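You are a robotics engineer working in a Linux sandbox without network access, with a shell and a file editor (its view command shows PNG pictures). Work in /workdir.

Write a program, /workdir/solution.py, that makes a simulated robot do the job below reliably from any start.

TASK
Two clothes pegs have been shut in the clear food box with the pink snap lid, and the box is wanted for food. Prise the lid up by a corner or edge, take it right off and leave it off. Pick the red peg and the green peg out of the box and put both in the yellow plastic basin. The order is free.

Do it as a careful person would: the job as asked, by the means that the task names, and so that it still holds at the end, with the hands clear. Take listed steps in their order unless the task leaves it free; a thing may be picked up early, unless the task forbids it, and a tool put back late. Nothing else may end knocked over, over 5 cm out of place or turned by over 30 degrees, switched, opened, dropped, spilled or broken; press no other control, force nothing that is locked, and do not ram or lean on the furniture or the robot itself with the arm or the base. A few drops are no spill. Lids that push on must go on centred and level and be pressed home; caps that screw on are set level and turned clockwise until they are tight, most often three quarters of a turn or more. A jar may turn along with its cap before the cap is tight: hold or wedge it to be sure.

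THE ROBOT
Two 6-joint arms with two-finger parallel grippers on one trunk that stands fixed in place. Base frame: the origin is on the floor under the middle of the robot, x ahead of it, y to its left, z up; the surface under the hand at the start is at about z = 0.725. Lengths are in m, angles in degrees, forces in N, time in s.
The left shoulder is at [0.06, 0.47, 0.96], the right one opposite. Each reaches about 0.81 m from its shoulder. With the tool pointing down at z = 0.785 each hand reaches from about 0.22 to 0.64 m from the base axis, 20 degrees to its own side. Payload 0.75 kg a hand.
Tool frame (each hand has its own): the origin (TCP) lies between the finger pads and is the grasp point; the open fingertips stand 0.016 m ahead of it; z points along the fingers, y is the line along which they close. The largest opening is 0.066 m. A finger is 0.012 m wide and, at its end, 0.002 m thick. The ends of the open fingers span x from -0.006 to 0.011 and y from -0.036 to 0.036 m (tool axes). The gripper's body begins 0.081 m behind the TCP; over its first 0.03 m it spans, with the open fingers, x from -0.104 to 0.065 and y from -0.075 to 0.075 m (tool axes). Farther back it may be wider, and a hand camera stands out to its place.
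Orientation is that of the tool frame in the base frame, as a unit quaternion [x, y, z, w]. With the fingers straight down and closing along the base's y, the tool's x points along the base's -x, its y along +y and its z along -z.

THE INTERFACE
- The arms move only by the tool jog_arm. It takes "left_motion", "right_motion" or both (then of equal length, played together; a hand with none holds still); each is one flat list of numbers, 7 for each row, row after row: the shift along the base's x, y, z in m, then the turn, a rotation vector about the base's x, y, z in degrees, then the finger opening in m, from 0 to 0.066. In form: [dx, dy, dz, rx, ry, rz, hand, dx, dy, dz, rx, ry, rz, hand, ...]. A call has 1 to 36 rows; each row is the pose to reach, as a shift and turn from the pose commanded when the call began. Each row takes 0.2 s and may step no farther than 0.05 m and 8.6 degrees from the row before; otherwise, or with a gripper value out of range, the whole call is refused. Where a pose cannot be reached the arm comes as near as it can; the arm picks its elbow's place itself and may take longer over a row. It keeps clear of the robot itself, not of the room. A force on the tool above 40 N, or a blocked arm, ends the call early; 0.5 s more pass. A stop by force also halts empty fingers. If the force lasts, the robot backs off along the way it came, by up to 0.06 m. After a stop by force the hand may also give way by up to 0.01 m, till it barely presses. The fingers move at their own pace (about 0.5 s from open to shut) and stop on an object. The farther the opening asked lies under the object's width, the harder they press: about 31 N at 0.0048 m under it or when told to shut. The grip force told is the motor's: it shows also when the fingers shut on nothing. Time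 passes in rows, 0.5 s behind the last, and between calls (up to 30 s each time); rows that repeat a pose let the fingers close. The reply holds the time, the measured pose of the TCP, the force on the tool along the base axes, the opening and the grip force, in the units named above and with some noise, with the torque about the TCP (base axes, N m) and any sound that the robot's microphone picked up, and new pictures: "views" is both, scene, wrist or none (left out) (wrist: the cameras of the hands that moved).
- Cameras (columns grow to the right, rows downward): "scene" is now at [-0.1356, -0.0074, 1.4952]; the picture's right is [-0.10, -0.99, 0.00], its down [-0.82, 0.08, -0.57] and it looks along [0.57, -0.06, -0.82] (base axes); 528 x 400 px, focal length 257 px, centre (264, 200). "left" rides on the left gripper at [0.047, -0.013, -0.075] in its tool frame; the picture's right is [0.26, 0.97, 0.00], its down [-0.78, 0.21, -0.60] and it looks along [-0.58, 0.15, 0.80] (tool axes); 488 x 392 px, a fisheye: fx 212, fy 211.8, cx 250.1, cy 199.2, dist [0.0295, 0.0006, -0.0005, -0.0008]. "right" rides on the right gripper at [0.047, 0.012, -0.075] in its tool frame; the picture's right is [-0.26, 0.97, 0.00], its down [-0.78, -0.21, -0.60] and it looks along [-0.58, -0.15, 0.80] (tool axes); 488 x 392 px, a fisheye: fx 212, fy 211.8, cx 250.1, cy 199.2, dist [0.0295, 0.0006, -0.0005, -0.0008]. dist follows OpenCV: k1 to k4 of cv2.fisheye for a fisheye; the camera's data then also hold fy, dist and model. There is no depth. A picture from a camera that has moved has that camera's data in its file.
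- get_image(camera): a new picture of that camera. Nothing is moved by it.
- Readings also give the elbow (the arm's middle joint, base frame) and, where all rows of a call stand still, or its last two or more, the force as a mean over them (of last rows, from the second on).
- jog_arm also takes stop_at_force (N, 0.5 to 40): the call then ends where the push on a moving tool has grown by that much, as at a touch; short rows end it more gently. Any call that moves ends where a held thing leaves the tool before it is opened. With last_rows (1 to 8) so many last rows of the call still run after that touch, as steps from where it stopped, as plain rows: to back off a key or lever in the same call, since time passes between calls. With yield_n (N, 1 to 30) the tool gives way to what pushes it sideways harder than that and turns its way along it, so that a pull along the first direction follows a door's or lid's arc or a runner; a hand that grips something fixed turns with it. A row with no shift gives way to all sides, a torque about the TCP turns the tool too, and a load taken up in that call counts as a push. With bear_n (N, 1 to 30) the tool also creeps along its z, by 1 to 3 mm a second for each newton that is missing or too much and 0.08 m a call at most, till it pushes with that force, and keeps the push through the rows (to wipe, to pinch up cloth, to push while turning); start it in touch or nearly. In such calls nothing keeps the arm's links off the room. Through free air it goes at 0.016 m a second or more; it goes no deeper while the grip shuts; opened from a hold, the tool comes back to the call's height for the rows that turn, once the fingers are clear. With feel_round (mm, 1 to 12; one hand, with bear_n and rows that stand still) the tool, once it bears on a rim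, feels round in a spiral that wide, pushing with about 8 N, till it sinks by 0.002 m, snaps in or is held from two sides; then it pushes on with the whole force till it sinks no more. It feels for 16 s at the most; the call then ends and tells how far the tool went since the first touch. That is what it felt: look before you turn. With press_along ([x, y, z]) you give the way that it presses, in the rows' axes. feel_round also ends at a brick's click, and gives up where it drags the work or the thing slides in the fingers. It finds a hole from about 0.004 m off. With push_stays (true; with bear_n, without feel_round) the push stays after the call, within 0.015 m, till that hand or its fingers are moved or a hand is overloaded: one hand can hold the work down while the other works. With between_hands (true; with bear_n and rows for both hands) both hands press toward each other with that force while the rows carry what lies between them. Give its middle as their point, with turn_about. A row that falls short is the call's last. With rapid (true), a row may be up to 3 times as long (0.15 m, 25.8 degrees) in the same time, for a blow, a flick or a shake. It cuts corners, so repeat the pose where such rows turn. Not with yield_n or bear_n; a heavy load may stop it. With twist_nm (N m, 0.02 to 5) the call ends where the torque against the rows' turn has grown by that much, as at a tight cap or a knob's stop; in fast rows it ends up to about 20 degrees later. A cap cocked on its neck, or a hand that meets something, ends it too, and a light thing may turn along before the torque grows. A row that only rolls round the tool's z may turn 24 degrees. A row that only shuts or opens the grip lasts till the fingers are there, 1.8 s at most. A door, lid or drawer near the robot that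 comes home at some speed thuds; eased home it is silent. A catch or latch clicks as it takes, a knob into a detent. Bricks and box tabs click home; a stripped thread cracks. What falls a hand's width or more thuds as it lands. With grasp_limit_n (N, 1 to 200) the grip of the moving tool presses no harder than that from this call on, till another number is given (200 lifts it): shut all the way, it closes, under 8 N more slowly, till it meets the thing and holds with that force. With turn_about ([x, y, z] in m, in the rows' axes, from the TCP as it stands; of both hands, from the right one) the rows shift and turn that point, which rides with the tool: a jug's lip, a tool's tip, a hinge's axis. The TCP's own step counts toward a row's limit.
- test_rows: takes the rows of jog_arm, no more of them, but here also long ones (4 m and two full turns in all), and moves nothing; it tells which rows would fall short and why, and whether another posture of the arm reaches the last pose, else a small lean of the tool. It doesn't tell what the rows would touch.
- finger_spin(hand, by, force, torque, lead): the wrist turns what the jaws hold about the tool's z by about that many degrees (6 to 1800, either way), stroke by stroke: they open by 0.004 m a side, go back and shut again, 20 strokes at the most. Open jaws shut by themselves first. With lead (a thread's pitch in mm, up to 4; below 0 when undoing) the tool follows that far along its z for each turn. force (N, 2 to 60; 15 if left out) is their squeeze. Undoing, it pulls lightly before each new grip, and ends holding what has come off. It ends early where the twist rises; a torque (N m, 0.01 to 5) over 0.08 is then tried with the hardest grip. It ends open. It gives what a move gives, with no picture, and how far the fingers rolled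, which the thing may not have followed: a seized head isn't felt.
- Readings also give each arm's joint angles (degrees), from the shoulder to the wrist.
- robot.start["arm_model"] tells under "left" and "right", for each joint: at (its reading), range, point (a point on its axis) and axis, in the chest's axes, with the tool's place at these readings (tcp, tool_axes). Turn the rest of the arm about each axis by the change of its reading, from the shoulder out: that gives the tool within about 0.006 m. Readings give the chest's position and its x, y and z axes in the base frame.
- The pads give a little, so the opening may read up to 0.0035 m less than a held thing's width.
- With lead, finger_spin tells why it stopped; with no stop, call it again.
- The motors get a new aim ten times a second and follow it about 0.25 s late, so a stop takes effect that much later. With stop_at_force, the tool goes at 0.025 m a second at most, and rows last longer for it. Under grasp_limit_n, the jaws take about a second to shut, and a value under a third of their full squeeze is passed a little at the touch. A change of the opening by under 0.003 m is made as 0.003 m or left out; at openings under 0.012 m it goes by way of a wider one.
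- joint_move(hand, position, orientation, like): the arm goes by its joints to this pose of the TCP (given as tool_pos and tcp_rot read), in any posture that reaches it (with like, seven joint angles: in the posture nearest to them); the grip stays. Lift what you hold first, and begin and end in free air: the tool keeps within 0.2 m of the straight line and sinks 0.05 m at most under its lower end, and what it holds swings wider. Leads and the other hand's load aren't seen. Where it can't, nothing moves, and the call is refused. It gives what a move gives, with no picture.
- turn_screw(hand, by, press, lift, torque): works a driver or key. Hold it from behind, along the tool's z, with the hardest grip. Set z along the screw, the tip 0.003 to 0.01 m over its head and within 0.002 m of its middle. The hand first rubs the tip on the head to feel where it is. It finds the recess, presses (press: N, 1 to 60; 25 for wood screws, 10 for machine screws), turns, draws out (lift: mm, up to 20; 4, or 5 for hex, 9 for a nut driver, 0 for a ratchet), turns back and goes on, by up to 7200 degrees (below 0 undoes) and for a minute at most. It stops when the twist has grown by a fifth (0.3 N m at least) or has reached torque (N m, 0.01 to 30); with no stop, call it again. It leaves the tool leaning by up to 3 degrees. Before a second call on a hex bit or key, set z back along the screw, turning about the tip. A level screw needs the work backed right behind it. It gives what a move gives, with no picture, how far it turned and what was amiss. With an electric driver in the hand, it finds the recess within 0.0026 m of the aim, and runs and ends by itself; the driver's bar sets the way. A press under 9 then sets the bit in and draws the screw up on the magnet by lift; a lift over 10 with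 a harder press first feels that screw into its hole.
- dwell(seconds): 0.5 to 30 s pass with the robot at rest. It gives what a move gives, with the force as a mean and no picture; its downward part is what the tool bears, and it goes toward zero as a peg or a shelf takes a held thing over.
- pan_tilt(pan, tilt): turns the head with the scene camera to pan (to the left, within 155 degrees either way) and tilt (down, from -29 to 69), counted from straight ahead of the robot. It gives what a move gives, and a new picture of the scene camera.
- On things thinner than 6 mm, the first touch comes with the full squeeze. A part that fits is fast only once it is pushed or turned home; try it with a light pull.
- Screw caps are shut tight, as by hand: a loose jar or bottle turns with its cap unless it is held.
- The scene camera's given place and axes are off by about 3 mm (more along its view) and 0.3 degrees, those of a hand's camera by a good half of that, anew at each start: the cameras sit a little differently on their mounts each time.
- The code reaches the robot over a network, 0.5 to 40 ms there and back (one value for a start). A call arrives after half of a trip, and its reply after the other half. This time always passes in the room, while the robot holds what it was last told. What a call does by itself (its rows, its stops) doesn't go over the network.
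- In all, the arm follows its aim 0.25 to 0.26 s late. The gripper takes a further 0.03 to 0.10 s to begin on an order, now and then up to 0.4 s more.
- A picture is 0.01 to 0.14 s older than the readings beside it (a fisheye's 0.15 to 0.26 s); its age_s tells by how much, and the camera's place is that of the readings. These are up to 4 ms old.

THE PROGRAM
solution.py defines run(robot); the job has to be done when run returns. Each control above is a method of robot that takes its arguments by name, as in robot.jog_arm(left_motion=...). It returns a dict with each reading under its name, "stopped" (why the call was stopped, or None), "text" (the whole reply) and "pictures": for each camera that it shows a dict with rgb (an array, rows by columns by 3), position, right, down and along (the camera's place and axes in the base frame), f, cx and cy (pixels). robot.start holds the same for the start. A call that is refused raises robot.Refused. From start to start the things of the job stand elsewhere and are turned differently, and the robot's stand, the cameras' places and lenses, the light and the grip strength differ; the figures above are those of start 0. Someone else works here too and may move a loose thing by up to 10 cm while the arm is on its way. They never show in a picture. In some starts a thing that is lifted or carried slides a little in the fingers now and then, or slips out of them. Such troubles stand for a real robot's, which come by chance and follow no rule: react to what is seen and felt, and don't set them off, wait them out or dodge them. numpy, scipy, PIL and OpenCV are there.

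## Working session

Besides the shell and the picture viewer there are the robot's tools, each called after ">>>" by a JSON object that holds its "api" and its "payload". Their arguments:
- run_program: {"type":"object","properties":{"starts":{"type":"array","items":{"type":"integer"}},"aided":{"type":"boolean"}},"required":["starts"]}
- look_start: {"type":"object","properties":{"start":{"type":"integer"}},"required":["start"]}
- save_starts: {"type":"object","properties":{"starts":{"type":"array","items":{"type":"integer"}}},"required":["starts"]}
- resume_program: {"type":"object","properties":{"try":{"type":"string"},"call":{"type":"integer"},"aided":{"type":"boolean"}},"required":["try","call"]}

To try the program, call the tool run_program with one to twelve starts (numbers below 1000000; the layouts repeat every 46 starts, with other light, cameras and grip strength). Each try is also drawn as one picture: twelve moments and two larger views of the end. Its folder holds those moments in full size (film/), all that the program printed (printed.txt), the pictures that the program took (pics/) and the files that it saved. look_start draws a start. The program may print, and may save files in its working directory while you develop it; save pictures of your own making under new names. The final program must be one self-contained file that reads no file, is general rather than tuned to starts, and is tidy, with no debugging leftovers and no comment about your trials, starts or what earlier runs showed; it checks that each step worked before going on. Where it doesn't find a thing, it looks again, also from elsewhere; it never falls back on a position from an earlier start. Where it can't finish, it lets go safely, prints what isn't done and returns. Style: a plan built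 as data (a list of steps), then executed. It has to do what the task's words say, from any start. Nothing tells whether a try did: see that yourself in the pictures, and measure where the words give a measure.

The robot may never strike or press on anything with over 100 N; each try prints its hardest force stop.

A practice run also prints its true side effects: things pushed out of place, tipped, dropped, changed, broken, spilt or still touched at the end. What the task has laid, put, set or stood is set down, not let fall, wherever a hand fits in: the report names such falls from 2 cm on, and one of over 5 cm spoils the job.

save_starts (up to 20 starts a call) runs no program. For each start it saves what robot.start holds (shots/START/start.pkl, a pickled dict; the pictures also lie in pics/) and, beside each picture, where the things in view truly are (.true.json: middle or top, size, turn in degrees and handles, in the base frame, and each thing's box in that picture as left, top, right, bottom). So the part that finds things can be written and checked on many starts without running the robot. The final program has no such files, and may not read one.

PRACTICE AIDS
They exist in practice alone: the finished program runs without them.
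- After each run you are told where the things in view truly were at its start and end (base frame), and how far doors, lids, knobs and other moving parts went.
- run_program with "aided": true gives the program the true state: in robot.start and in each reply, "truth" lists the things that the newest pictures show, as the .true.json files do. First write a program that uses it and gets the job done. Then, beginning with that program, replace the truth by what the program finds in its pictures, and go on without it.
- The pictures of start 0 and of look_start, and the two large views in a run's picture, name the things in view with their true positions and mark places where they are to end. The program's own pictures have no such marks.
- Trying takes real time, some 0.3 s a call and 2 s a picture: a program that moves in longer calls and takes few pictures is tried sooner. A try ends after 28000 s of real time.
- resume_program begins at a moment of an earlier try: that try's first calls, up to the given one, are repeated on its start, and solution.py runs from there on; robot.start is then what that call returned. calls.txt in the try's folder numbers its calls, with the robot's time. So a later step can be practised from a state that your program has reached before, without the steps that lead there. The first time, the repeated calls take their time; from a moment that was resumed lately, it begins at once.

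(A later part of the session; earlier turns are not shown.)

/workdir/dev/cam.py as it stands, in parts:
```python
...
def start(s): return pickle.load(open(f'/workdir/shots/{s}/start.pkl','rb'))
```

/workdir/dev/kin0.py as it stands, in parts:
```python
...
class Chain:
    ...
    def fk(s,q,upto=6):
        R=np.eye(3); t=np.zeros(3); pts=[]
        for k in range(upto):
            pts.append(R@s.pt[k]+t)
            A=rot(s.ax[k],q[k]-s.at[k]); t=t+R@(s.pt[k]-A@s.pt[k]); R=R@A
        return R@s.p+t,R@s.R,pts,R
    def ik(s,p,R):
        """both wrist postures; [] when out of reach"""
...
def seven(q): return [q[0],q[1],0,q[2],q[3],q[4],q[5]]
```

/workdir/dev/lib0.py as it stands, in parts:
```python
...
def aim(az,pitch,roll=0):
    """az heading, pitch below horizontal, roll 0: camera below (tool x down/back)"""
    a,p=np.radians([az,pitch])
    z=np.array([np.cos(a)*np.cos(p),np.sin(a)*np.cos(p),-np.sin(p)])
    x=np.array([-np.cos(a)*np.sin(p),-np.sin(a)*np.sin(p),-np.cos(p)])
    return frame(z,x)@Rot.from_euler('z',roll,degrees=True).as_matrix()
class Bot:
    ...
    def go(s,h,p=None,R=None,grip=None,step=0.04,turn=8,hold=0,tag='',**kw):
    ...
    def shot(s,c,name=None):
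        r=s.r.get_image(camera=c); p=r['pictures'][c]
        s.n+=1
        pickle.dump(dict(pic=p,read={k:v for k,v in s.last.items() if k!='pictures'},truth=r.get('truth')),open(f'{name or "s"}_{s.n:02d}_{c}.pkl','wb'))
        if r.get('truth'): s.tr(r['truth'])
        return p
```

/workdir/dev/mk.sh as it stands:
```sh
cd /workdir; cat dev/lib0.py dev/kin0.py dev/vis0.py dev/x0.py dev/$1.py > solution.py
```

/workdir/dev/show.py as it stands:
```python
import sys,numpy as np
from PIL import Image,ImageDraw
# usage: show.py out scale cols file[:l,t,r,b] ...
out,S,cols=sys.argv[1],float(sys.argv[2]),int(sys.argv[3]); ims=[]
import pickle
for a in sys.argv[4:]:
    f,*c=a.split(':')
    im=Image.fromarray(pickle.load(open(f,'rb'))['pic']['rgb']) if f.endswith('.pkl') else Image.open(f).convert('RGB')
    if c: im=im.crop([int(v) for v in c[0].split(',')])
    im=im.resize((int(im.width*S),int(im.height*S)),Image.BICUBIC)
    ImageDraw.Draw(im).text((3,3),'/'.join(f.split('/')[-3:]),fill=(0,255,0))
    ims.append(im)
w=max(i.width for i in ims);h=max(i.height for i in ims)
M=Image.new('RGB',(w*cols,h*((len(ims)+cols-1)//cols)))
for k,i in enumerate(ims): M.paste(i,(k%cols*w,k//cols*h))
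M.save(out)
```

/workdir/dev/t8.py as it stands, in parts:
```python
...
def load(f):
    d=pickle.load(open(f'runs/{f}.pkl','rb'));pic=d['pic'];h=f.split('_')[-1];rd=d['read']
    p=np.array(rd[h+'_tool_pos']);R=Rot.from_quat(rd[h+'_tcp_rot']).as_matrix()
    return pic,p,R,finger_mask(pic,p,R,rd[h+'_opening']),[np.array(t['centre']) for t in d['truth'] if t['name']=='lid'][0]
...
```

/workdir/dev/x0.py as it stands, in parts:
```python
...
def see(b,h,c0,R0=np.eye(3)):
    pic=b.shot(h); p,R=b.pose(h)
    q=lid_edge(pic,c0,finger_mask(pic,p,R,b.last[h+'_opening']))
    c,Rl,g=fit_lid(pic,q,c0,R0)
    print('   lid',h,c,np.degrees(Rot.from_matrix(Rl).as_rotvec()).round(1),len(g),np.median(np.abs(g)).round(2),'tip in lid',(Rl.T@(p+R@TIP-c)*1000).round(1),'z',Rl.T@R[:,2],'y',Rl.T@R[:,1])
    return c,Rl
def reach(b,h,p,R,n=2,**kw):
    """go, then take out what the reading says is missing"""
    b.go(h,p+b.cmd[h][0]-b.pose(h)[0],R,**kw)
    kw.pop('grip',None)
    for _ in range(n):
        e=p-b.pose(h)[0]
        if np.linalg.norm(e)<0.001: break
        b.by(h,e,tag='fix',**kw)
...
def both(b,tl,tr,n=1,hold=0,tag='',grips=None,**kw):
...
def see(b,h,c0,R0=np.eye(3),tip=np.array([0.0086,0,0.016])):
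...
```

```bash
cd /workdir; cat > dev/t10.py <<'E'
import re,pickle,numpy as np
exec(open('dev/lib0.py').read()); exec(open('dev/kin0.py').read())
st=pickle.load(open('shots/0/start.pkl','rb'))
def jac(ch,q):
    p,R=ch.fk(q)[:2]; J=np.zeros((6,6))
    for k in range(6):
        d=np.array(q,float); d[k]+=0.01; p2,R2=ch.fk(d)[:2]
        J[:,k]=np.r_[p2-p,Rot.from_matrix(R2@R.T).as_rotvec()]/np.radians(0.01)
    return J
num=lambda s:np.array([float(v) for v in re.findall(r'-?\d+\.?\d*',s)])
D={'l':[],'r':[]}
for run,off in(('010',False),('011',True)):
  for L in open(f'runs/{run}_start0/printed.txt'):
    m=re.match(r'\[(.*?)\] (\w*) ([lr]) (\[.*?\]) e (\[.*?\]) re (\[.*?\]) F (\[.*?\]) T (\[.*?\])',L)
    if not m or m[2]=='roll' or float(m[1])<5: continue
    h=m[3]; ch=Chain(st,{'l':'left','r':'right'}[h]); p,e,r,F,T=[num(m[i]) for i in range(4,9)]
    if off:
        e=e+({'l':[-4.6,3.2,-5.8],'r':[-4.4,-4.2,-6.7]}[h]); r=r+({'l':[0.3,0.4,-0.3],'r':[-0.7,0.8,-0.2]}[h])
    R=Rot.from_rotvec(np.radians(r)).as_matrix()@(aim(-81,22,180) if h=='l' else aim(62,40,0))
    q=min(ch.ik(p/1000,R),key=lambda q:np.abs(q-([25,44,104,-71,-53,-150] if h=='l' else [39,35,105,115,18,-131])).sum())
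    qc=min(ch.ik((p-e)/1000,Rot.from_rotvec(-np.radians(r)).as_matrix()@R),key=lambda k:np.abs(k-q).sum())
    J=jac(ch,q); D[h].append(np.r_[q-qc,J.T@np.r_[F,T]])
for h in D:
    A=np.array(D[h]); print(A.round(2))
    print(h,[np.polyfit(np.radians(A[:,k]),A[:,6+k],1).round(2) for k in range(6)])
E
python3 dev/t10.py
```

```text
[[  0.25   0.11  -0.1   -0.02   0.61   0.07   0.04  -3.09  -2.51   1.09  -0.49   0.08]
 [ -0.03   0.12   0.41  -0.85   0.09   0.64   1.25  -2.01   1.7   -0.94  -1.95  -0.06]
 [ -0.06   0.2    0.55  -0.05  -0.1    0.11   1.83  -1.09   2.7   -1.12  -2.03   0.06]
 [ -0.11   0.07   0.8   -0.52  -0.32  -0.02   1.53  -1.62   2.01  -1.06  -1.94  -0.05]
 [ -0.04   0.16   0.67  -0.18  -0.17  -0.27   2.06  -1.73   2.2   -1.01  -2.2    0.01]
 [ -0.29   0.21   0.79  -0.35  -0.41  -0.5    1.48  -1.84   2.01  -1.08  -1.98  -0.09]
 [ -0.19   0.34   0.8   -0.05  -0.36  -0.71   1.05  -1.62   2.    -1.09  -1.77  -0.13]
 [ -0.17   2.27   0.36  -0.06  -0.09  -0.2   -0.54   4.42   1.34  -0.26   1.35   0.07]
 [ -0.23   2.61   0.35  -0.17   0.05  -0.04  -1.47   5.08   1.7   -0.3    1.69   0.04]
 [ -0.38   2.69   0.11  -0.43   0.01   0.19  -1.88   5.54   1.65  -0.3    2.05   0.  ]
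 [ -0.49   2.69  -0.15  -0.61  -0.06   0.38  -3.43   4.29  -1.     0.57   2.67  -0.09]
 [ -0.99   2.28   0.63  -0.75   0.05  -0.03  -2.29   3.95   3.31  -1.14   1.03  -0.14]
 [ -1.55   2.08   0.82  -0.75   0.01  -0.12  -3.52   2.89   3.79  -1.27   0.68  -0.18]
 [ -2.1    1.86   0.8   -0.81   0.22   0.07  -4.41   2.8    4.21  -1.28   0.73  -0.16]
 [ -2.81   1.72   0.74  -0.89   0.18   0.3   -6.81   1.77   3.96  -0.98   0.92  -0.14]
 [ -3.42   1.66   0.46  -0.55   0.42   0.23  -9.86   1.81   2.68  -0.15   1.96  -0.08]
 [ -4.27   1.69   0.05  -0.32   0.31   0.33 -12.75   1.39   0.09   1.04   3.04  -0.11]
 [ -5.4    1.64  -0.09  -0.38   0.41   0.54 -15.88   0.97  -0.21   1.57   3.69  -0.09]]
l [array([174.11,   0.78]), array([154.36,  -2.43]), array([246.94,  -0.16]), array([51.62, -0.04]), array([230.84,   0.23]), array([-0.36, -0.06])]
[[ 0.1   0.14 -0.26 -0.98  0.24  0.94 -0.01 -2.05 -2.35  0.24  0.17 -0.07]
 [ 0.15  0.1   0.95 -0.18 -0.48  0.01  0.55 -1.83  2.4  -0.41  0.1  -0.07]
 [-0.09  0.51  0.76  0.04  0.1  -0.08  0.71 -1.17  2.91 -0.37  0.81  0.04]
 [-0.31 -0.14  1.19 -0.53  0.29  0.25  0.42 -2.29  2.12 -0.36  0.69 -0.06]
 [-0.13 -0.03  0.98 -0.87 -0.06  0.78 -0.47 -1.99  2.35 -0.37  0.35 -0.09]
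 [ 0.02  0.14  0.93  0.38 -0.14 -0.24  0.18 -2.41  2.15 -0.3   0.6  -0.02]
 [-0.52  0.19  1.04  0.62 -0.13 -0.57 -1.19 -2.58  1.68 -0.27  0.24 -0.11]
 [-0.96  0.31  1.04  0.27 -0.25 -0.46 -2.33 -2.27  1.82 -0.23 -0.1  -0.12]
 [-1.48  0.59  0.81 -0.31 -0.44  0.01 -3.92 -0.93  2.76 -0.15 -0.83 -0.02]
 [-1.91  1.    0.53  0.34 -0.79 -0.34 -6.5  -0.37  0.93  0.06 -1.57 -0.13]
 [-2.52  1.49  0.43  0.53 -0.84 -0.3  -8.42  0.33  0.42  0.22 -2.12 -0.11]
 [-3.04  1.96  0.39  0.25 -0.68 -0.32 -8.64  2.45  0.56  0.33 -2.54 -0.03]
 [-3.09  2.34  0.21 -0.22 -0.87  0.28 -9.2   3.83  1.18  0.31 -2.97  0.01]]
r [array([180.55,   0.35]), array([138.88,  -2.47]), array([163.97,  -0.52]), array([ 2.16, -0.1 ]), array([164.05,   0.34]), array([ 1.29, -0.06])]
```

```bash
cd /workdir; cat >> dev/x0.py <<'E'
def chain(b,h): return Chain(b.r.start if 'arm_model' in b.r.start else pickle.load(open('/workdir/shots/0/start.pkl','rb')),h)
def jm(b,h,p,R,branch=None):
    ch=chain(b,h); Q=ch.ik(p,R)
    q=max(Q,key=lambda q:min(175-abs(q[3]),175-abs(q[5])))
    print('   ik',q.round(0)); b.jm(h,p,R,seven(q))
def give(b,h,F,tip=np.array([0,0,0.016])):
    """shift and turn of the command that presses with F"""
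    ch=chain(b,h); q=np.array(b.last[h+'_joint angles'])[Chain.J]; p,R=ch.fk(q)[:2]; dq=np.zeros(6)
    for k,K in enumerate([170,150,170,400,400,400]):
        d=q.copy(); d[k]+=0.01; p2,R2=ch.fk(d)[:2]
        dq[k]=np.degrees((p2+R2@tip-p-R@tip)@F/np.radians(0.01)/K)
    p2,R2=ch.fk(q+dq)[:2]
    return p2-p,R2@R.T
E
cat > dev/e8.py <<'E'
def run(robot):
    b=Bot(robot)
    c=np.array([0.45,0.02,0.816])
    RL=aim(-64,15,225); RR=aim(62,40,0)
    tipL=np.array([0.0086,0,0.016]); tipR=np.array([-0.001,0,0.016])
    b.go('left',grip=0.008); b.go('right',grip=0.0)
    jm(b,'left',c+[-0.01,0.13,0.06]-RL@tipL,RL)
    jm(b,'right',c+[-0.02,-0.12,0.09]-RR@tipR,RR)
    cl,Rl=see(b,'left',c)
    cr,Rr=see(b,'right',c,tip=tipR)
    reach(b,'right',cr+[0,-0.10,0.0]-RR@tipR,RR,n=1)
    reach(b,'right',cr+[-0.002,-0.081,-0.016]-RR@tipR,RR,n=2)
    reach(b,'left',cl+Rl@[0,0.10,0.005]-Rl@RL@tipL,Rl@RL,n=1)
    cl,Rl=see(b,'left',cl,Rl)
    reach(b,'left',cl+Rl@[0,0.09,-0.014]-Rl@RL@tipL,Rl@RL,n=1)
    cl,Rl=see(b,'left',cl,Rl)
    reach(b,'left',cl+Rl@[0,0.076,-0.014]-Rl@RL@tipL,Rl@RL,n=1,step=0.005)
    cl,Rl=see(b,'left',cl,Rl)
    b.shot('right')
    H=28
    dl,Al=give(b,'left',np.array([0,-H,0])); dr,Ar=give(b,'right',np.array([0,H,0]))
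    print(dl,dr)
    both(b,(b.cmd['left'][0]+dl,Al@b.cmd['left'][1]),(b.cmd['right'][0]+dr,Ar@b.cmd['right'][1]),n=6,hold=2,tag='squeeze')
    cl,Rl=see(b,'left',cl,Rl)
    b.go('left',grip=0.04,hold=2,tag='open')
    print(b.last['text'][:300])
    cl,Rl=see(b,'left',cl,Rl)
    b.shot('right'); b.shot('scene')
E
dev/mk.sh e8
```

```text
(no output)
```

>>> {"api": "run_program", "payload": {"starts": [0], "aided": true}}

```text
start 0: the program ran to its end; ended at 21 s after 26 calls; force stops 1, the hardest at 40 N; side effects: food box is still touched; board is still touched; food box/cap is still touched; picture: runs/014_start0/film.png
truly, at the start (base frame, m): food box middle [0.45, 0.02, 0.789], turned 90.0 degrees; plastic basin middle [0.364, -0.228, 0.751], turned -159.0 degrees; lid middle [0.45, 0.02, 0.816], turned 90.0 degrees; round chopping board middle [0.47, 0.02, 0.742], turned 90.0 degrees; clothes peg middle [0.651, 0.214, 0.73], turned 90.0 degrees; clothes peg jaw middle [0.651, 0.225, 0.73], turned to -0.0 degrees (shut 0.0, open 26.0)
truly, at the end (base frame, m): food box middle [0.457, 0.02, 0.792], turned 93.0 degrees; clothes peg middle [0.449, 0.015, 0.773], turned 93.0 degrees; plastic basin middle [0.364, -0.228, 0.751], turned -159.0 degrees; clothes peg middle [0.472, 0.036, 0.772], turned 92.0 degrees; clothes peg jaw middle [0.471, 0.047, 0.772], turned to -0.0 degrees (shut 0.0, open 26.0); clothes peg jaw middle [0.448, 0.026, 0.773], turned to -0.0 degrees (shut 0.0, open 26.0); lid middle [0.457, 0.023, 0.827], turned 93.0 degrees; round chopping board middle [0.47, 0.02, 0.742], turned 90.0 degrees
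truly, parts that move: clothes peg jaw turns from 0 (shut) to 26 (open) degrees: -0 at the start, -0 to -0 on the way, -0 at the end; clothes peg jaw turns from 0 (shut) to 26 (open) degrees: -0 at the start, -0 to -0 on the way, -0 at the end; clothes peg jaw turns from 0 (shut) to 26 (open) degrees: -0 at the start, -0 to -0 on the way, -0 at the end; clothes peg jaw turns from 0 (shut) to 26 (open) degrees: -0 at the start, -0 to -0 on the way, -0 at the end; clothes peg jaw turns from 0 (shut) to 26 (open) degrees: -0 at the start, -0 to -0 on the way, -0 at the end; clothes peg jaw turns from 0 (shut) to 26 (open) degrees: -0 at the start, -0 to -0 on the way, -0 at the end; clothes peg jaw turns from 0 (shut) to 26 (open) degrees: -0 at the start, -0 to -0 on the way, -0 at the end; clothes peg jaw turns from 0 (shut) to 26 (open) degrees: -0 at the start, -0 to -0 on the way, -0 at the end
3 -0.13 -0.68] lid [0.45, 0.022, 0.816] 90.0 0 box [0.45, 0.022, 0.789] 90.0 0
[14.5]  l [457.3 131.1 803.3] e [-3.9  3.1 -4.6] re [ 0.8  0.9 -0. ] F [-6.6, 5.8, 9.2] T [0.36, 0.13, -0.04] 0.0072 0.0  
     lid [461.  21. 815.] [-0.7 -2.3  1.8] 0.18 tip [ 1.2 92.3 -9.2] y [-0.73 -0.13 -0.67] lid [0.45, 0.022, 0.816] 90.0 0 box [0.45, 0.022, 0.789] 90.0 0
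[16.0]  l [458.  116.1 799.1] e [-2.6  4.5 -3.8] re [ 0.3  0.8 -0.1] F [-9.8, 8.4, 9.1] T [-0.32, -0.15, -0.21] 0.0072 0.2  
[16.7] fix l [458.7 115.9 798.9] e [-0.7  5.8 -3.2] re [0.3 0.8 0.2] F [-7.9, 9.3, 8.7] T [-0.32, -0.13, -0.18] 0.0072 0.0  
     lid [461.  22. 820.] [-0.5 -2.2  1.5] 0.18 tip [  1.1  75.9 -18.2] y [-0.72 -0.15 -0.68] lid [0.451, 0.021, 0.816] 90.0 0 box [0.451, 0.021, 0.789] 90.0 0
       food box [0.451, 0.021, 0.789] 90.0 0 [0.76, 0.817]
       lid [0.451, 0.021, 0.816] 90.0 0 [0.811, 0.821]
[-0.016  -0.033   0.0169] [-0.0161  0.0371  0.0251]
[18.8] squeeze l [464.  114.8 798.1] e [0. 0. 0.] re [0. 0. 0.] F [1.5, 0.9, -0.8] T [-0.24, -0.12, -0.06] 0.0072 0.0 STOP stopped in row 8 (left hand): the force on the tool passed its limit at 40 N (the readings are from after the stop); the commanded pose is now the measured one {'heard': 'pop'}
[18.8] squeeze r [460.1 -69.9 819.7] e [0. 0. 0.] re [0. 0. 0.] F [5.9, 1.5, 0.0] T [0.24, 0.02, 0.28] 0.0 24.3 STOP stopped in row 8 (left hand): the force on the tool passed its limit at 40 N (the readings are from after the stop); the commanded pose is now the measured one {'heard': 'pop'}
     lid [493.   9. 852.] [  9.1 -12.5  10.4] 4.34 tip [-22.8  83.1 -59.9] y [-0.85 -0.14 -0.51] lid [0.459, 0.022, 0.84] 92.0 11 box [0.459, 0.02, 0.793] 92.0 4
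[20.3] open l [464.8 115.3 799.1] e [0.8 0.5 1. ] re [-0.1 -0.2  0.1] F [-0.5, 0.5, 1.2] T [0.32, 0.24, 0.13] 0.0396 0.1  
clock: 20.3
left_tool_pos: [0.4648, 0.1153, 0.7991]
left_tcp_rot: [-0.469, 0.633, -0.611, -0.074]
left_wrist_force: [-0.5, 0.5, 1.2]
left_mean force: [0.32, 0.14, 0.98]
left_torque: [0.32, 0.24, 0.13]
left_opening: 0.0396
left_grasp_force: 0.1
left_joint angles: [31.0, 45.4, 0.0, 114.1, 146.0, 58.5,
     lid [467.  25. 831.] [ 1.9 -2.1  4.5] 0.25 tip [  5.4  71.5 -32.3] y [-0.72 -0.15 -0.67] lid [0.457, 0.023, 0.827] 93.0 2 box [0.457, 0.02, 0.792] 93.0 3
       food box [0.457, 0.02, 0.792] 93.0 3 [0.759, 0.825]
       lid [0.457, 0.023, 0.827] 93.0 2 [0.819, 0.835]
       food box [0.457, 0.02, 0.792] 93.0 3 [0.759, 0.825]
       lid [0.457, 0.023, 0.827] 93.0 2 [0.819, 0.835]
```

```bash
cd /workdir; cat runs/014_start0/printed.txt | cut -c1-170 | head -22;  python3 dev/show.py dev/m0.png 1 3 runs/014_start0/s_0{1,5,6,7,8,9}*.pkl
```

```text
[1.0]  l [391.2 148.1 951.5] e [ 0.  -0.2  0. ] re [0. 0. 0.] F [3.3, -3.4, 2.3] T [0.25, 0.05, 0.03] 0.0072 0.2  
[2.1]  r [ 364.1 -205.8  997.1] e [-0.1 -0.1  0. ] re [0. 0. 0.] F [2.3, 1.5, 1.6] T [-0.23, 0.32, -0.02] 0.0 24.1  
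   ik [ 24.  28. 127. 132.  57. -26.]
[5.4] jm l [437.1 166.4 873.2] e [-0.9 -1.6 -1.1] re [ 0.   0.2 -0.5] F [2.6, -1.8, 6.2] T [-0.22, -0.12, -0.17] 0.0072 0.1  
   ik [ 37.  15. 114.  80.  19. -96.]
[7.8] jm r [ 423.3 -110.4  915. ] e [-0.6  1.  -0.5] re [-0.   0.2  0.2] F [3.7, 1.5, 5.4] T [0.1, 0.2, 0.31] 0.0 24.3  
     lid [462.  21. 822.] [-0.5 -2.1  0.8] 0.1 tip [-19.7 127.2  54. ] y [-0.75 -0.12 -0.65] lid [0.45, 0.02, 0.816] 90.0 0 box [0.45, 0.02, 0.789] 90.0 0
     lid [456.  18. 818.] [ 1.1  1.5 -2.9] 0.14 tip [ -22.8 -117.    89.4] y [-0.91  0.42 -0.03] lid [0.45, 0.02, 0.816] 90.0 0 box [0.45, 0.02, 0.789] 90.0 0
[9.2]  r [445.  -98.1 820.2] e [-5.5 -4.1 -7.4] re [-1.1  0.7  0. ] F [-9.8, -7.5, 7.0] T [-0.39, -0.1, -0.2] 0.0 23.7  
[9.9] fix r [450.3 -93.1 825.1] e [-5.  -4.3 -9.4] re [-0.6  1.  -0.1] F [-9.7, -8.9, 4.9] T [0.34, 0.08, 0.2] 0.0 24.4  
[10.6]  r [447.8 -76.  814.7] e [-5.  -6.3 -5.9] re [-0.7  0.8 -0.1] F [-9.2, -9.1, 7.5] T [0.27, 0.04, 0.29] 0.0 24.3  
[11.3] fix r [448.4 -72.8 811.5] e [-4.4 -5.1 -5.5] re [-0.6  0.7 -0.2] F [-9.1, -10.2, 8.5] T [0.32, 0.05, 0.34] 0.0 24.3  
[12.1] fix r [448.8 -72.6 811.3] e [-3.5 -3.8 -5.3] re [-0.5  0.6 -0.2] F [-7.6, -7.8, 7.5] T [0.18, 0.04, 0.16] 0.0 24.5  
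[13.0]  l [456.  142.6 823.1] e [-3.9  2.9 -4.1] re [ 0.6  0.9 -0.1] F [-7.6, 4.7, 8.6] T [0.37, 0.16, -0.05] 0.0072 0.1  
[13.7] fix l [458.4 139.1 824. ] e [-3.9  2.6 -4.3] re [ 0.3  0.6 -0.2] F [-9.7, 6.1, 6.7] T [-0.31, -0.16, -0.23] 0.0072 0.1  
     lid [461.  23. 820.] [-0.5 -2.2  1.4] 0.15 tip [ 1.8 98.3  6.2] y [-0.73 -0.13 -0.68] lid [0.45, 0.022, 0.816] 90.0 0 box [0.45, 0.022, 0.789] 90.0 0
[14.5]  l [457.3 131.1 803.3] e [-3.9  3.1 -4.6] re [ 0.8  0.9 -0. ] F [-6.6, 5.8, 9.2] T [0.36, 0.13, -0.04] 0.0072 0.0  
     lid [461.  21. 815.] [-0.7 -2.3  1.8] 0.18 tip [ 1.2 92.3 -9.2] y [-0.73 -0.13 -0.67] lid [0.45, 0.022, 0.816] 90.0 0 box [0.45, 0.022, 0.789] 90.0 0
[16.0]  l [458.  116.1 799.1] e [-2.6  4.5 -3.8] re [ 0.3  0.8 -0.1] F [-9.8, 8.4, 9.1] T [-0.32, -0.15, -0.21] 0.0072 0.2  
[16.7] fix l [458.7 115.9 798.9] e [-0.7  5.8 -3.2] re [0.3 0.8 0.2] F [-7.9, 9.3, 8.7] T [-0.32, -0.13, -0.18] 0.0072 0.0  
     lid [461.  22. 820.] [-0.5 -2.2  1.5] 0.18 tip [  1.1  75.9 -18.2] y [-0.72 -0.15 -0.68] lid [0.451, 0.021, 0.816] 90.0 0 box [0.451, 0.021, 0.789] 90.0 0
       food box [0.451, 0.021, 0.789] 90.0 0 [0.76, 0.817]
```

View /workdir/dev/m0.png

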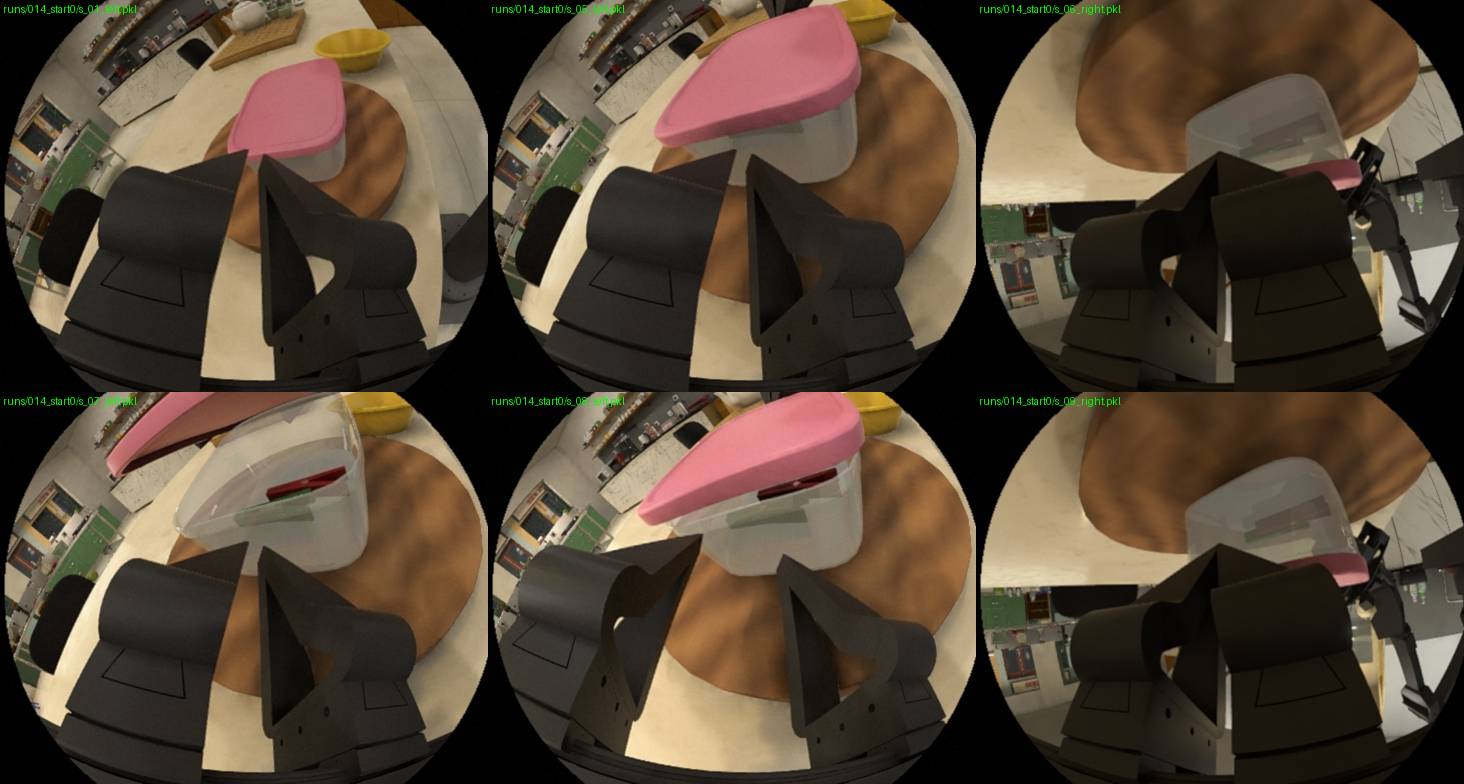

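```bash
cd /workdir; cat runs/014_start0/calls.txt | tail -9 | tr '\n' ';'; cat > dev/e9.py <<'E'
def run(robot):
    b=Bot(robot); b.grip={'left':0.008,'right':0.0}
    cl,Rl=see(b,'left',np.array([0.461,0.022,0.82]))
    H=3
    dl,Al=give(b,'left',np.array([0,-H,0])); dr,Ar=give(b,'right',np.array([0,H,0]))
    for k in range(10):
        both(b,(b.cmd['left'][0]+dl,Al@b.cmd['left'][1]),(b.cmd['right'][0]+dr,Ar@b.cmd['right'][1]),n=1,tag='sq')
        cl,Rl=see(b,'left',cl,Rl); b.shot('right')
        if b.last['stopped'] or b.last.get('heard'): break
E
dev/mk.sh e9
```

```text
18 16.7 s jog_arm;19 16.7 s get_image;20 16.8 s get_image;21 18.8 s jog_arm;22 18.8 s get_image;23 20.3 s jog_arm;24 20.3 s get_image;25 20.5 s get_image;26 20.5 s get_image;
```

>>> {"api": "resume_program", "payload": {"try": "runs/014_start0", "call": 20, "aided": true}}

```text
start 0: the program ran to its end; ended at 26 s after 31 calls; force stops 1, the hardest at 40 N; side effects: food box/cap is still touched; picture: runs/015_start0/film.png
truly, at the start (base frame, m): food box middle [0.45, 0.02, 0.789], turned 90.0 degrees; plastic basin middle [0.364, -0.228, 0.751], turned -159.0 degrees; lid middle [0.45, 0.02, 0.816], turned 90.0 degrees; round chopping board middle [0.47, 0.02, 0.742], turned 90.0 degrees; clothes peg middle [0.651, 0.214, 0.73], turned 90.0 degrees; clothes peg jaw middle [0.651, 0.225, 0.73], turned to -0.0 degrees (shut 0.0, open 26.0)
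truly, at the end (base frame, m): food box middle [0.463, 0.019, 0.793], turned 94.0 degrees; clothes peg middle [0.454, 0.011, 0.775], turned 94.0 degrees; plastic basin middle [0.364, -0.228, 0.751], turned -159.0 degrees; clothes peg middle [0.478, 0.033, 0.773], turned 94.0 degrees; clothes peg jaw middle [0.477, 0.044, 0.773], turned to -0.0 degrees (shut 0.0, open 26.0); lid middle [0.463, 0.021, 0.821], turned 94.0 degrees; clothes peg jaw middle [0.453, 0.022, 0.774], turned to -0.0 degrees (shut 0.0, open 26.0); round chopping board middle [0.47, 0.02, 0.742], turned 90.0 degrees
truly, parts that move: clothes peg jaw turns from 0 (shut) to 26 (open) degrees: -0 at the start, -0 to -0 on the way, -0 at the end; clothes peg jaw turns from 0 (shut) to 26 (open) degrees: -0 at the start, -0 to -0 on the way, -0 at the end; clothes peg jaw turns from 0 (shut) to 26 (open) degrees: -0 at the start, -0 to -0 on the way, -0 at the end; clothes peg jaw turns from 0 (shut) to 26 (open) degrees: -0 at the start, -0 to -0 on the way, -0 at the end; clothes peg jaw turns from 0 (shut) to 26 (open) degrees: -0 at the start, -0 to -0 on the way, -0 at the end; clothes peg jaw turns from 0 (shut) to 26 (open) degrees: -0 at the start, -0 to -0 on the way, -0 at the end; clothes peg jaw turns from 0 (shut) to 26 (open) degrees: -0 at the start, -0 to -0 on the way, -0 at the end; clothes peg jaw turns from 0 (shut) to 26 (open) degrees: -0 at the start, -0 to -0 on the way, -0 at the end
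ood box [0.458, 0.02, 0.791] 92.0 2 [0.76, 0.822]
       lid [0.458, 0.021, 0.818] 92.0 2 [0.811, 0.825]
[23.2] sq l [462.3 114.1 798.2] e [ 14.4  23.3 -13.1] re [1.  1.7 4.3] F [-8.8, 29.4, 5.5] T [-0.25, -0.2, -0.38] 0.007 0.0  
[23.2] sq r [460.4 -72.4 817.1] e [ 20.8 -27.4 -12.6] re [-1.8  0.7 -3.8] F [-5.5, -28.9, 5.7] T [0.19, -0.09, 0.05] 0.0 24.5  
     lid [469.  23. 823.] [-3.2 -2.   4. ] 0.2 tip [  0.8  74.7 -18.4] y [-0.72 -0.1  -0.68] lid [0.459, 0.021, 0.819] 92.0 2 box [0.459, 0.02, 0.791] 92.0 3
       food box [0.459, 0.02, 0.791] 92.0 2 [0.759, 0.823]
       lid [0.459, 0.021, 0.819] 92.0 2 [0.811, 0.827]
[24.0] sq l [463.  114.2 798.5] e [ 16.7  27.  -14.6] re [1.2 1.9 4.8] F [-14.6, 34.0, 9.3] T [-0.09, -0.13, 0.03] 0.007 0.1  
[24.0] sq r [461.9 -72.3 818.6] e [ 23.8 -31.4 -13.7] re [-1.9  0.9 -4.2] F [-6.4, -33.6, 10.2] T [0.0, 0.09, 0.12] 0.0 24.4  
     lid [469.  22. 823.] [-3.2 -2.2  4.1] 0.21 tip [  1.4  75.1 -18.2] y [-0.72 -0.1  -0.68] lid [0.46, 0.021, 0.82] 93.0 3 box [0.46, 0.02, 0.792] 93.0 3
       food box [0.46, 0.02, 0.792] 93.0 3 [0.759, 0.825]
       lid [0.46, 0.021, 0.82] 93.0 3 [0.811, 0.829]
[25.0] sq l [463.4 114.2 798.4] e [ 18.6  30.6 -16.4] re [1.4 2.2 5.2] F [-10.4, 35.4, 5.8] T [-0.32, -0.2, -0.06] 0.007 0.1  
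[25.0] sq r [463.5 -72.  819.9] e [ 27.  -35.1 -15.1] re [-2.1  0.7 -4.7] F [-4.6, -34.6, 7.8] T [-0.08, 0.0, 0.09] 0.0 24.4  
     lid [470.  23. 824.] [-4.  -2.2  4.8] 0.21 tip [  1.4  75.  -18.1] y [-0.73 -0.08 -0.68] lid [0.461, 0.022, 0.82] 94.0 4 box [0.461, 0.02, 0.793] 94.0 4
       food box [0.461, 0.02, 0.793] 94.0 4 [0.759, 0.826]
       lid [0.461, 0.021, 0.82] 94.0 4 [0.81, 0.83]
[26.1] sq l [464.3 113.7 797.7] e [0. 0. 0.] re [0. 0. 0.] F [-1.7, 1.7, -1.4] T [-0.34, -0.17, 0.0] 0.0072 0.0 STOP stopped in row 1 (left hand): the force on the tool passed its limit at 40 N (the readings are from after the stop); the commanded pose is now the measured one 
[26.1] sq r [467.  -72.9 822. ] e [0. 0. 0.] re [0. 0. 0.] F [2.3, 0.6, 0.3] T [0.22, 0.02, 0.29] 0.0 24.9 STOP stopped in row 1 (left hand): the force on the tool passed its limit at 40 N (the readings are from after the stop); the commanded pose is now the measured one 
     lid [473.  23. 824.] [-4.8 -2.1  5.8] 0.23 tip [  1.2  75.1 -18.1] y [-0.73 -0.06 -0.68] lid [0.463, 0.021, 0.821] 94.0 4 box [0.463, 0.019, 0.793] 94.0 4
       food box [0.463, 0.019, 0.793] 94.0 4 [0.759, 0.828]
       lid [0.463, 0.021, 0.821] 94.0 4 [0.81, 0.832]
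```

```bash
cd /workdir; grep -v '^       ' runs/015_start0/printed.txt | cut -c1-150 | head -20; grep -i -c heard runs/015_start0/printed.txt; python3 dev/show.py dev/m0.png 2 2 runs/014_start0/film/10*.png runs/015_start0/film/10*.png; python3 -c "
from PIL import Image
import glob
for f in glob.glob('runs/014_start0/film/*'): print(f,Image.open(f).size)" | tail -3
```

```text
     lid [461.  22. 820.] [-0.4 -2.1  1.4] 0.18 tip [  1.   75.7 -18.3] y [-0.72 -0.15 -0.68] lid [0.451, 0.021, 0.816] 90.0 0 box [0.451, 0.021, 0.78
[17.9] sq l [459.5 115.1 798.7] e [ 2.3  2.9 -1.9] re [-0.   0.3  1.2] F [-6.8, 11.8, 9.5] T [-0.1, -0.07, -0.17] 0.0072 0.0  
[17.9] sq r [450.6 -73.6 811.2] e [ 1.9 -4.4 -2.7] re [-0.3  0.3 -0.4] F [-6.0, -10.3, 5.2] T [-0.04, -0.01, 0.02] 0.0 24.8  
     lid [462.  22. 820.] [-0.4 -2.1  1.2] 0.21 tip [  0.6  75.4 -18.4] y [-0.72 -0.16 -0.67] lid [0.452, 0.021, 0.816] 90.0 0 box [0.452, 0.021, 0.78
[18.8] sq l [459.8 114.9 798.7] e [ 4.1  6.3 -3.7] re [0.3 0.4 1.8] F [-6.7, 15.0, 9.6] T [0.0, 0.0, -0.22] 0.0072 0.0  
[18.8] sq r [451.7 -73.5 811.6] e [ 4.5 -8.4 -5. ] re [-0.6  0.1 -1. ] F [-7.2, -13.1, 7.0] T [0.03, 0.02, 0.13] 0.0 23.5  
     lid [463.  21. 820.] [-0.4 -2.1  1.3] 0.19 tip [  0.7  75.7 -18.4] y [-0.72 -0.16 -0.68] lid [0.453, 0.02, 0.817] 90.0 0 box [0.453, 0.02, 0.789]
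[19.7] sq l [460.2 114.6 798.8] e [ 6.1  9.5 -5.3] re [0.5 0.6 2.3] F [-10.3, 18.5, 9.7] T [-0.25, -0.15, -0.27] 0.007 0.0  
[19.7] sq r [451.9 -73.6 811.5] e [  6.3 -12.5  -7.7] re [-1.   0.3 -1.3] F [-9.7, -19.2, 6.4] T [0.09, 0.0, -0.03] 0.0 24.8  
     lid [464.  21. 820.] [-0.7 -2.1  1.6] 0.19 tip [  0.8  75.6 -18.3] y [-0.72 -0.16 -0.68] lid [0.453, 0.02, 0.816] 90.0 0 box [0.453, 0.02, 0.789]
[20.5] sq l [460.9 114.4 798.7] e [ 8.3 12.9 -7.2] re [0.6 0.9 2.8] F [-10.8, 21.4, 8.4] T [-0.13, -0.09, 0.08] 0.0067 0.1  
[20.5] sq r [453.3 -73.6 812.5] e [  9.2 -16.5  -9.3] re [-1.2  0.5 -1.8] F [-10.1, -24.7, 6.6] T [0.46, 0.12, 0.24] 0.0 23.9  
     lid [464.  22. 820.] [-1.1 -1.9  1.6] 0.18 tip [  0.9  75.3 -18.3] y [-0.72 -0.15 -0.68] lid [0.454, 0.02, 0.817] 90.0 0 box [0.454, 0.02, 0.789]
[21.4] sq l [461.2 114.5 798.7] e [10.2 16.6 -9. ] re [0.7 1.3 3.3] F [-11.0, 26.6, 9.6] T [-0.14, -0.15, -0.28] 0.007 0.1  
[21.4] sq r [454.6 -73.3 813.3] e [ 12.  -20.3 -11.1] re [-1.5  1.  -2.5] F [-8.6, -26.3, 7.1] T [0.42, 0.11, 0.29] 0.0 24.3  
     lid [465.  22. 821.] [-1.2 -2.1  2.1] 0.18 tip [  1.   75.4 -18.3] y [-0.72 -0.15 -0.68] lid [0.455, 0.02, 0.817] 91.0 1 box [0.455, 0.02, 0.789]
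[22.2] sq l [461.8 114.1 798.4] e [ 12.4  19.8 -11.1] re [0.9 1.3 3.8] F [-13.2, 27.1, 9.8] T [-0.29, -0.14, -0.02] 0.007 0.0  
[22.2] sq r [458.1 -73.  815.4] e [ 17.  -24.  -11.7] re [-1.8  0.8 -3.1] F [-9.8, -29.3, 8.3] T [-0.11, 0.02, -0.05] 0.0 23.5  
     lid [467.  22. 821.] [-2.  -2.2  2.7] 0.22 tip [  0.7  74.9 -18.5] y [-0.72 -0.13 -0.68] lid [0.457, 0.021, 0.818] 92.0 2 box [0.457, 0.02, 0.791
[23.2] sq l [462.3 114.1 798.2] e [ 14.4  23.3 -13.1] re [1.  1.7 4.3] F [-8.8, 29.4, 5.5] T [-0.25, -0.2, -0.38] 0.007 0.0  
0
runs/014_start0/film/11_21s.png (640, 400)
runs/014_start0/film/09_21s.png (640, 400)
runs/014_start0/film/05_11s.png (640, 400)
```

View /workdir/runs/014_start0/film.png

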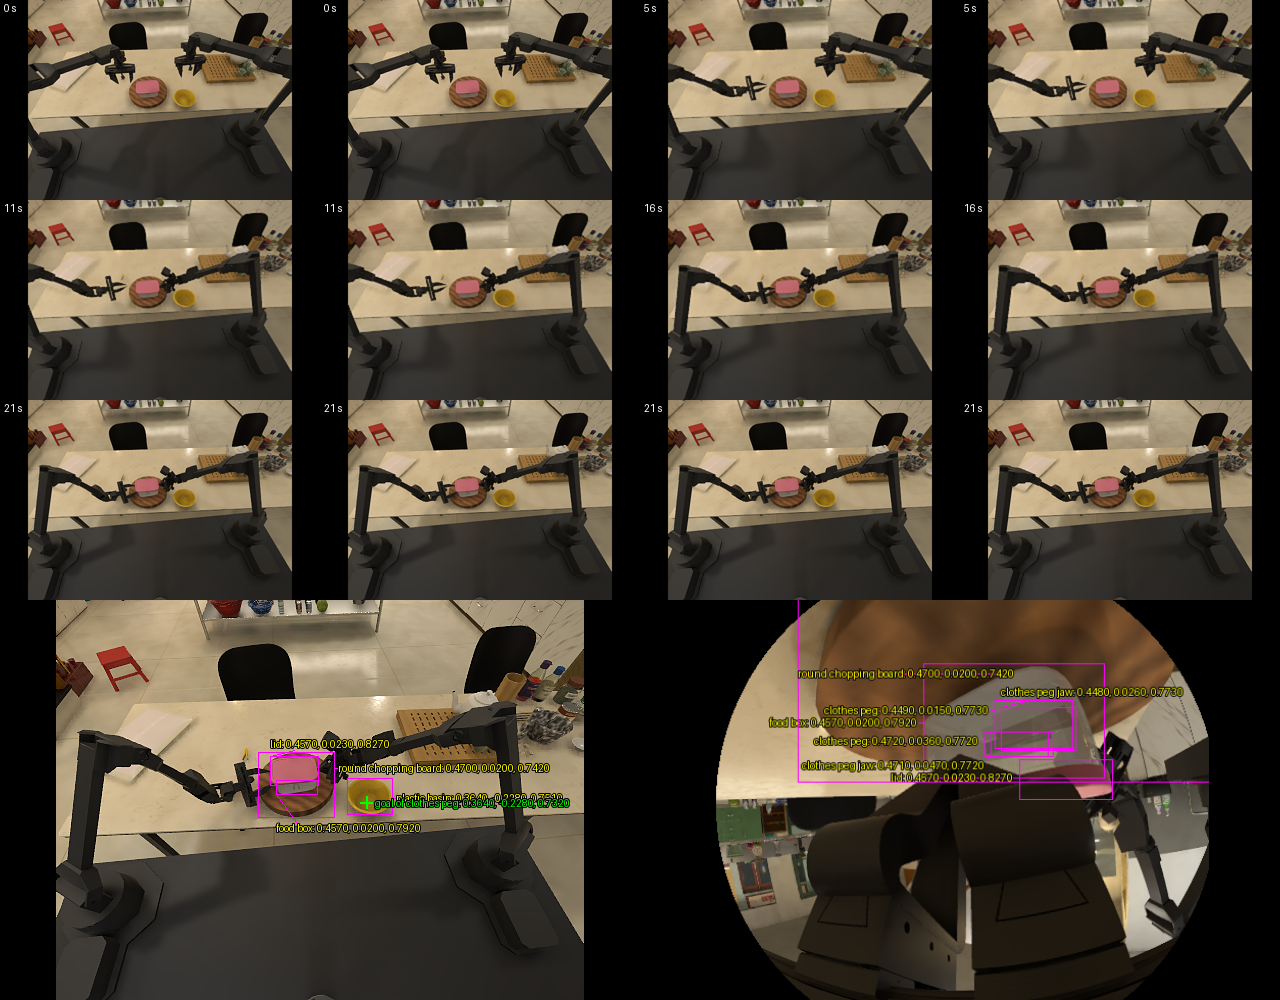

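```bash
cd /workdir; cat runs/015_start0/calls.txt | tail -32 | tr '\n' ';'; cat > dev/e10.py <<'E'
def run(robot):
    b=Bot(robot); b.grip={'left':0.008,'right':0.0}
    cl,Rl=see(b,'left',np.array([0.461,0.022,0.82]))
    for g in(0.025,0.04,0.055):
        b.go('left',grip=g,hold=1,tag='open')
        cl,Rl=see(b,'left',cl,Rl); b.shot('right')
        if b.last['stopped'] or b.last.get('heard'): break
E
dev/mk.sh e10
```

```text
20 16.8 s get_image;21 16.8 s get_image;22 17.9 s jog_arm;23 17.9 s get_image;24 18.0 s get_image;25 18.8 s jog_arm;26 18.8 s get_image;27 18.9 s get_image;28 19.7 s jog_arm;29 19.7 s get_image;30 19.8 s get_image;31 20.5 s jog_arm;32 20.5 s get_image;33 20.6 s get_image;34 21.4 s jog_arm;35 21.4 s get_image;36 21.5 s get_image;37 22.2 s jog_arm;38 22.3 s get_image;39 22.3 s get_image;40 23.2 s jog_arm;41 23.2 s get_image;42 23.3 s get_image;43 24.0 s jog_arm;44 24.0 s get_image;45 24.1 s get_image;46 25.0 s jog_arm;47 25.0 s get_image;48 25.1 s get_image;49 26.1 s jog_arm;50 26.1 s get_image;51 26.2 s get_image;
```

>>> {"api": "resume_program", "payload": {"try": "runs/015_start0", "call": 36, "aided": true}}

```text
start 0: the program ran to its end; ended at 24 s after 7 calls; force stops 0; side effects: food box is still touched; board is still touched; food box/cap is still touched; picture: runs/016_start0/film.png
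truly, at the start (base frame, m): food box middle [0.45, 0.02, 0.789], turned 90.0 degrees; plastic basin middle [0.364, -0.228, 0.751], turned -159.0 degrees; lid middle [0.45, 0.02, 0.816], turned 90.0 degrees; round chopping board middle [0.47, 0.02, 0.742], turned 90.0 degrees; clothes peg middle [0.651, 0.214, 0.73], turned 90.0 degrees; clothes peg jaw middle [0.651, 0.225, 0.73], turned to -0.0 degrees (shut 0.0, open 26.0)
truly, at the end (base frame, m): food box middle [0.455, 0.018, 0.791], turned 93.0 degrees; clothes peg middle [0.447, 0.011, 0.772], turned 93.0 degrees; plastic basin middle [0.364, -0.228, 0.751], turned -159.0 degrees; clothes peg middle [0.47, 0.032, 0.772], turned 91.0 degrees; clothes peg jaw middle [0.47, 0.043, 0.771], turned to -0.0 degrees (shut 0.0, open 26.0); lid middle [0.455, 0.019, 0.837], turned 93.0 degrees; clothes peg jaw middle [0.446, 0.022, 0.772], turned to -0.0 degrees (shut 0.0, open 26.0); round chopping board middle [0.47, 0.02, 0.742], turned 90.0 degrees
truly, parts that move: clothes peg jaw turns from 0 (shut) to 26 (open) degrees: -0 at the start, -0 to -0 on the way, -0 at the end; clothes peg jaw turns from 0 (shut) to 26 (open) degrees: -0 at the start, -0 to -0 on the way, -0 at the end; clothes peg jaw turns from 0 (shut) to 26 (open) degrees: -0 at the start, -0 to -0 on the way, -0 at the end; clothes peg jaw turns from 0 (shut) to 26 (open) degrees: -0 at the start, -0 to -0 on the way, -0 at the end; clothes peg jaw turns from 0 (shut) to 26 (open) degrees: -0 at the start, -0 to -0 on the way, -0 at the end; clothes peg jaw turns from 0 (shut) to 26 (open) degrees: -0 at the start, -0 to -0 on the way, -0 at the end; clothes peg jaw turns from 0 (shut) to 26 (open) degrees: -0 at the start, -0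 to -0 on the way, -0 at the end; clothes peg jaw turns from 0 (shut) to 26 (open) degrees: -0 at the start, -0 to -0 on the way, -0 at the end
     lid [465.  22. 821.] [-1.2 -2.1  2.1] 0.18 tip [  1.   75.3 -18.3] y [-0.72 -0.15 -0.68] lid [0.455, 0.02, 0.817] 91.0 1 box [0.455, 0.02, 0.79] 91.0 1
[22.8] open l [465.3 115.1 801.6] e [4.  0.6 2.9] re [-0.7 -0.2  0.4] F [-11.1, 25.9, 9.9] T [-0.41, -0.1, 0.0] 0.0233 0.0  
     lid [466.  21. 821.] [-1.5 -2.1  3.1] 0.18 tip [  6.1  76.2 -15.1] y [-0.72 -0.14 -0.68] lid [0.456, 0.02, 0.817] 92.0 1 box [0.456, 0.019, 0.79] 92.0 1
       food box [0.456, 0.019, 0.79] 92.0 1 [0.76, 0.82]
       lid [0.456, 0.02, 0.817] 92.0 1 [0.811, 0.824]
[24.0] open l [462.5 112.8 799.6] e [ 1.2 -1.7  0.9] re [ 0.1 -0.6 -0.3] F [-6.2, 21.0, 6.6] T [-0.07, 0.03, -0.16] 0.0396 0.1  {'heard': 'pop'}
     lid [501.  25. 850.] [ 4.7 -5.2 63.9] 0.42 tip [ 41.5  62.2 -55. ] y [-0.54  0.52 -0.66] lid [0.454, 0.019, 0.837] 93.0 12 box [0.455, 0.018, 0.791] 93.0 2
       food box [0.455, 0.018, 0.791] 93.0 2 [0.759, 0.823]
       lid [0.455, 0.019, 0.837] 93.0 12 [0.815, 0.859]
```

```bash
cd /workdir; python3 dev/show.py dev/m0.png 1 3 runs/016_start0/s_0*.pkl
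```

```text
(no output)
```

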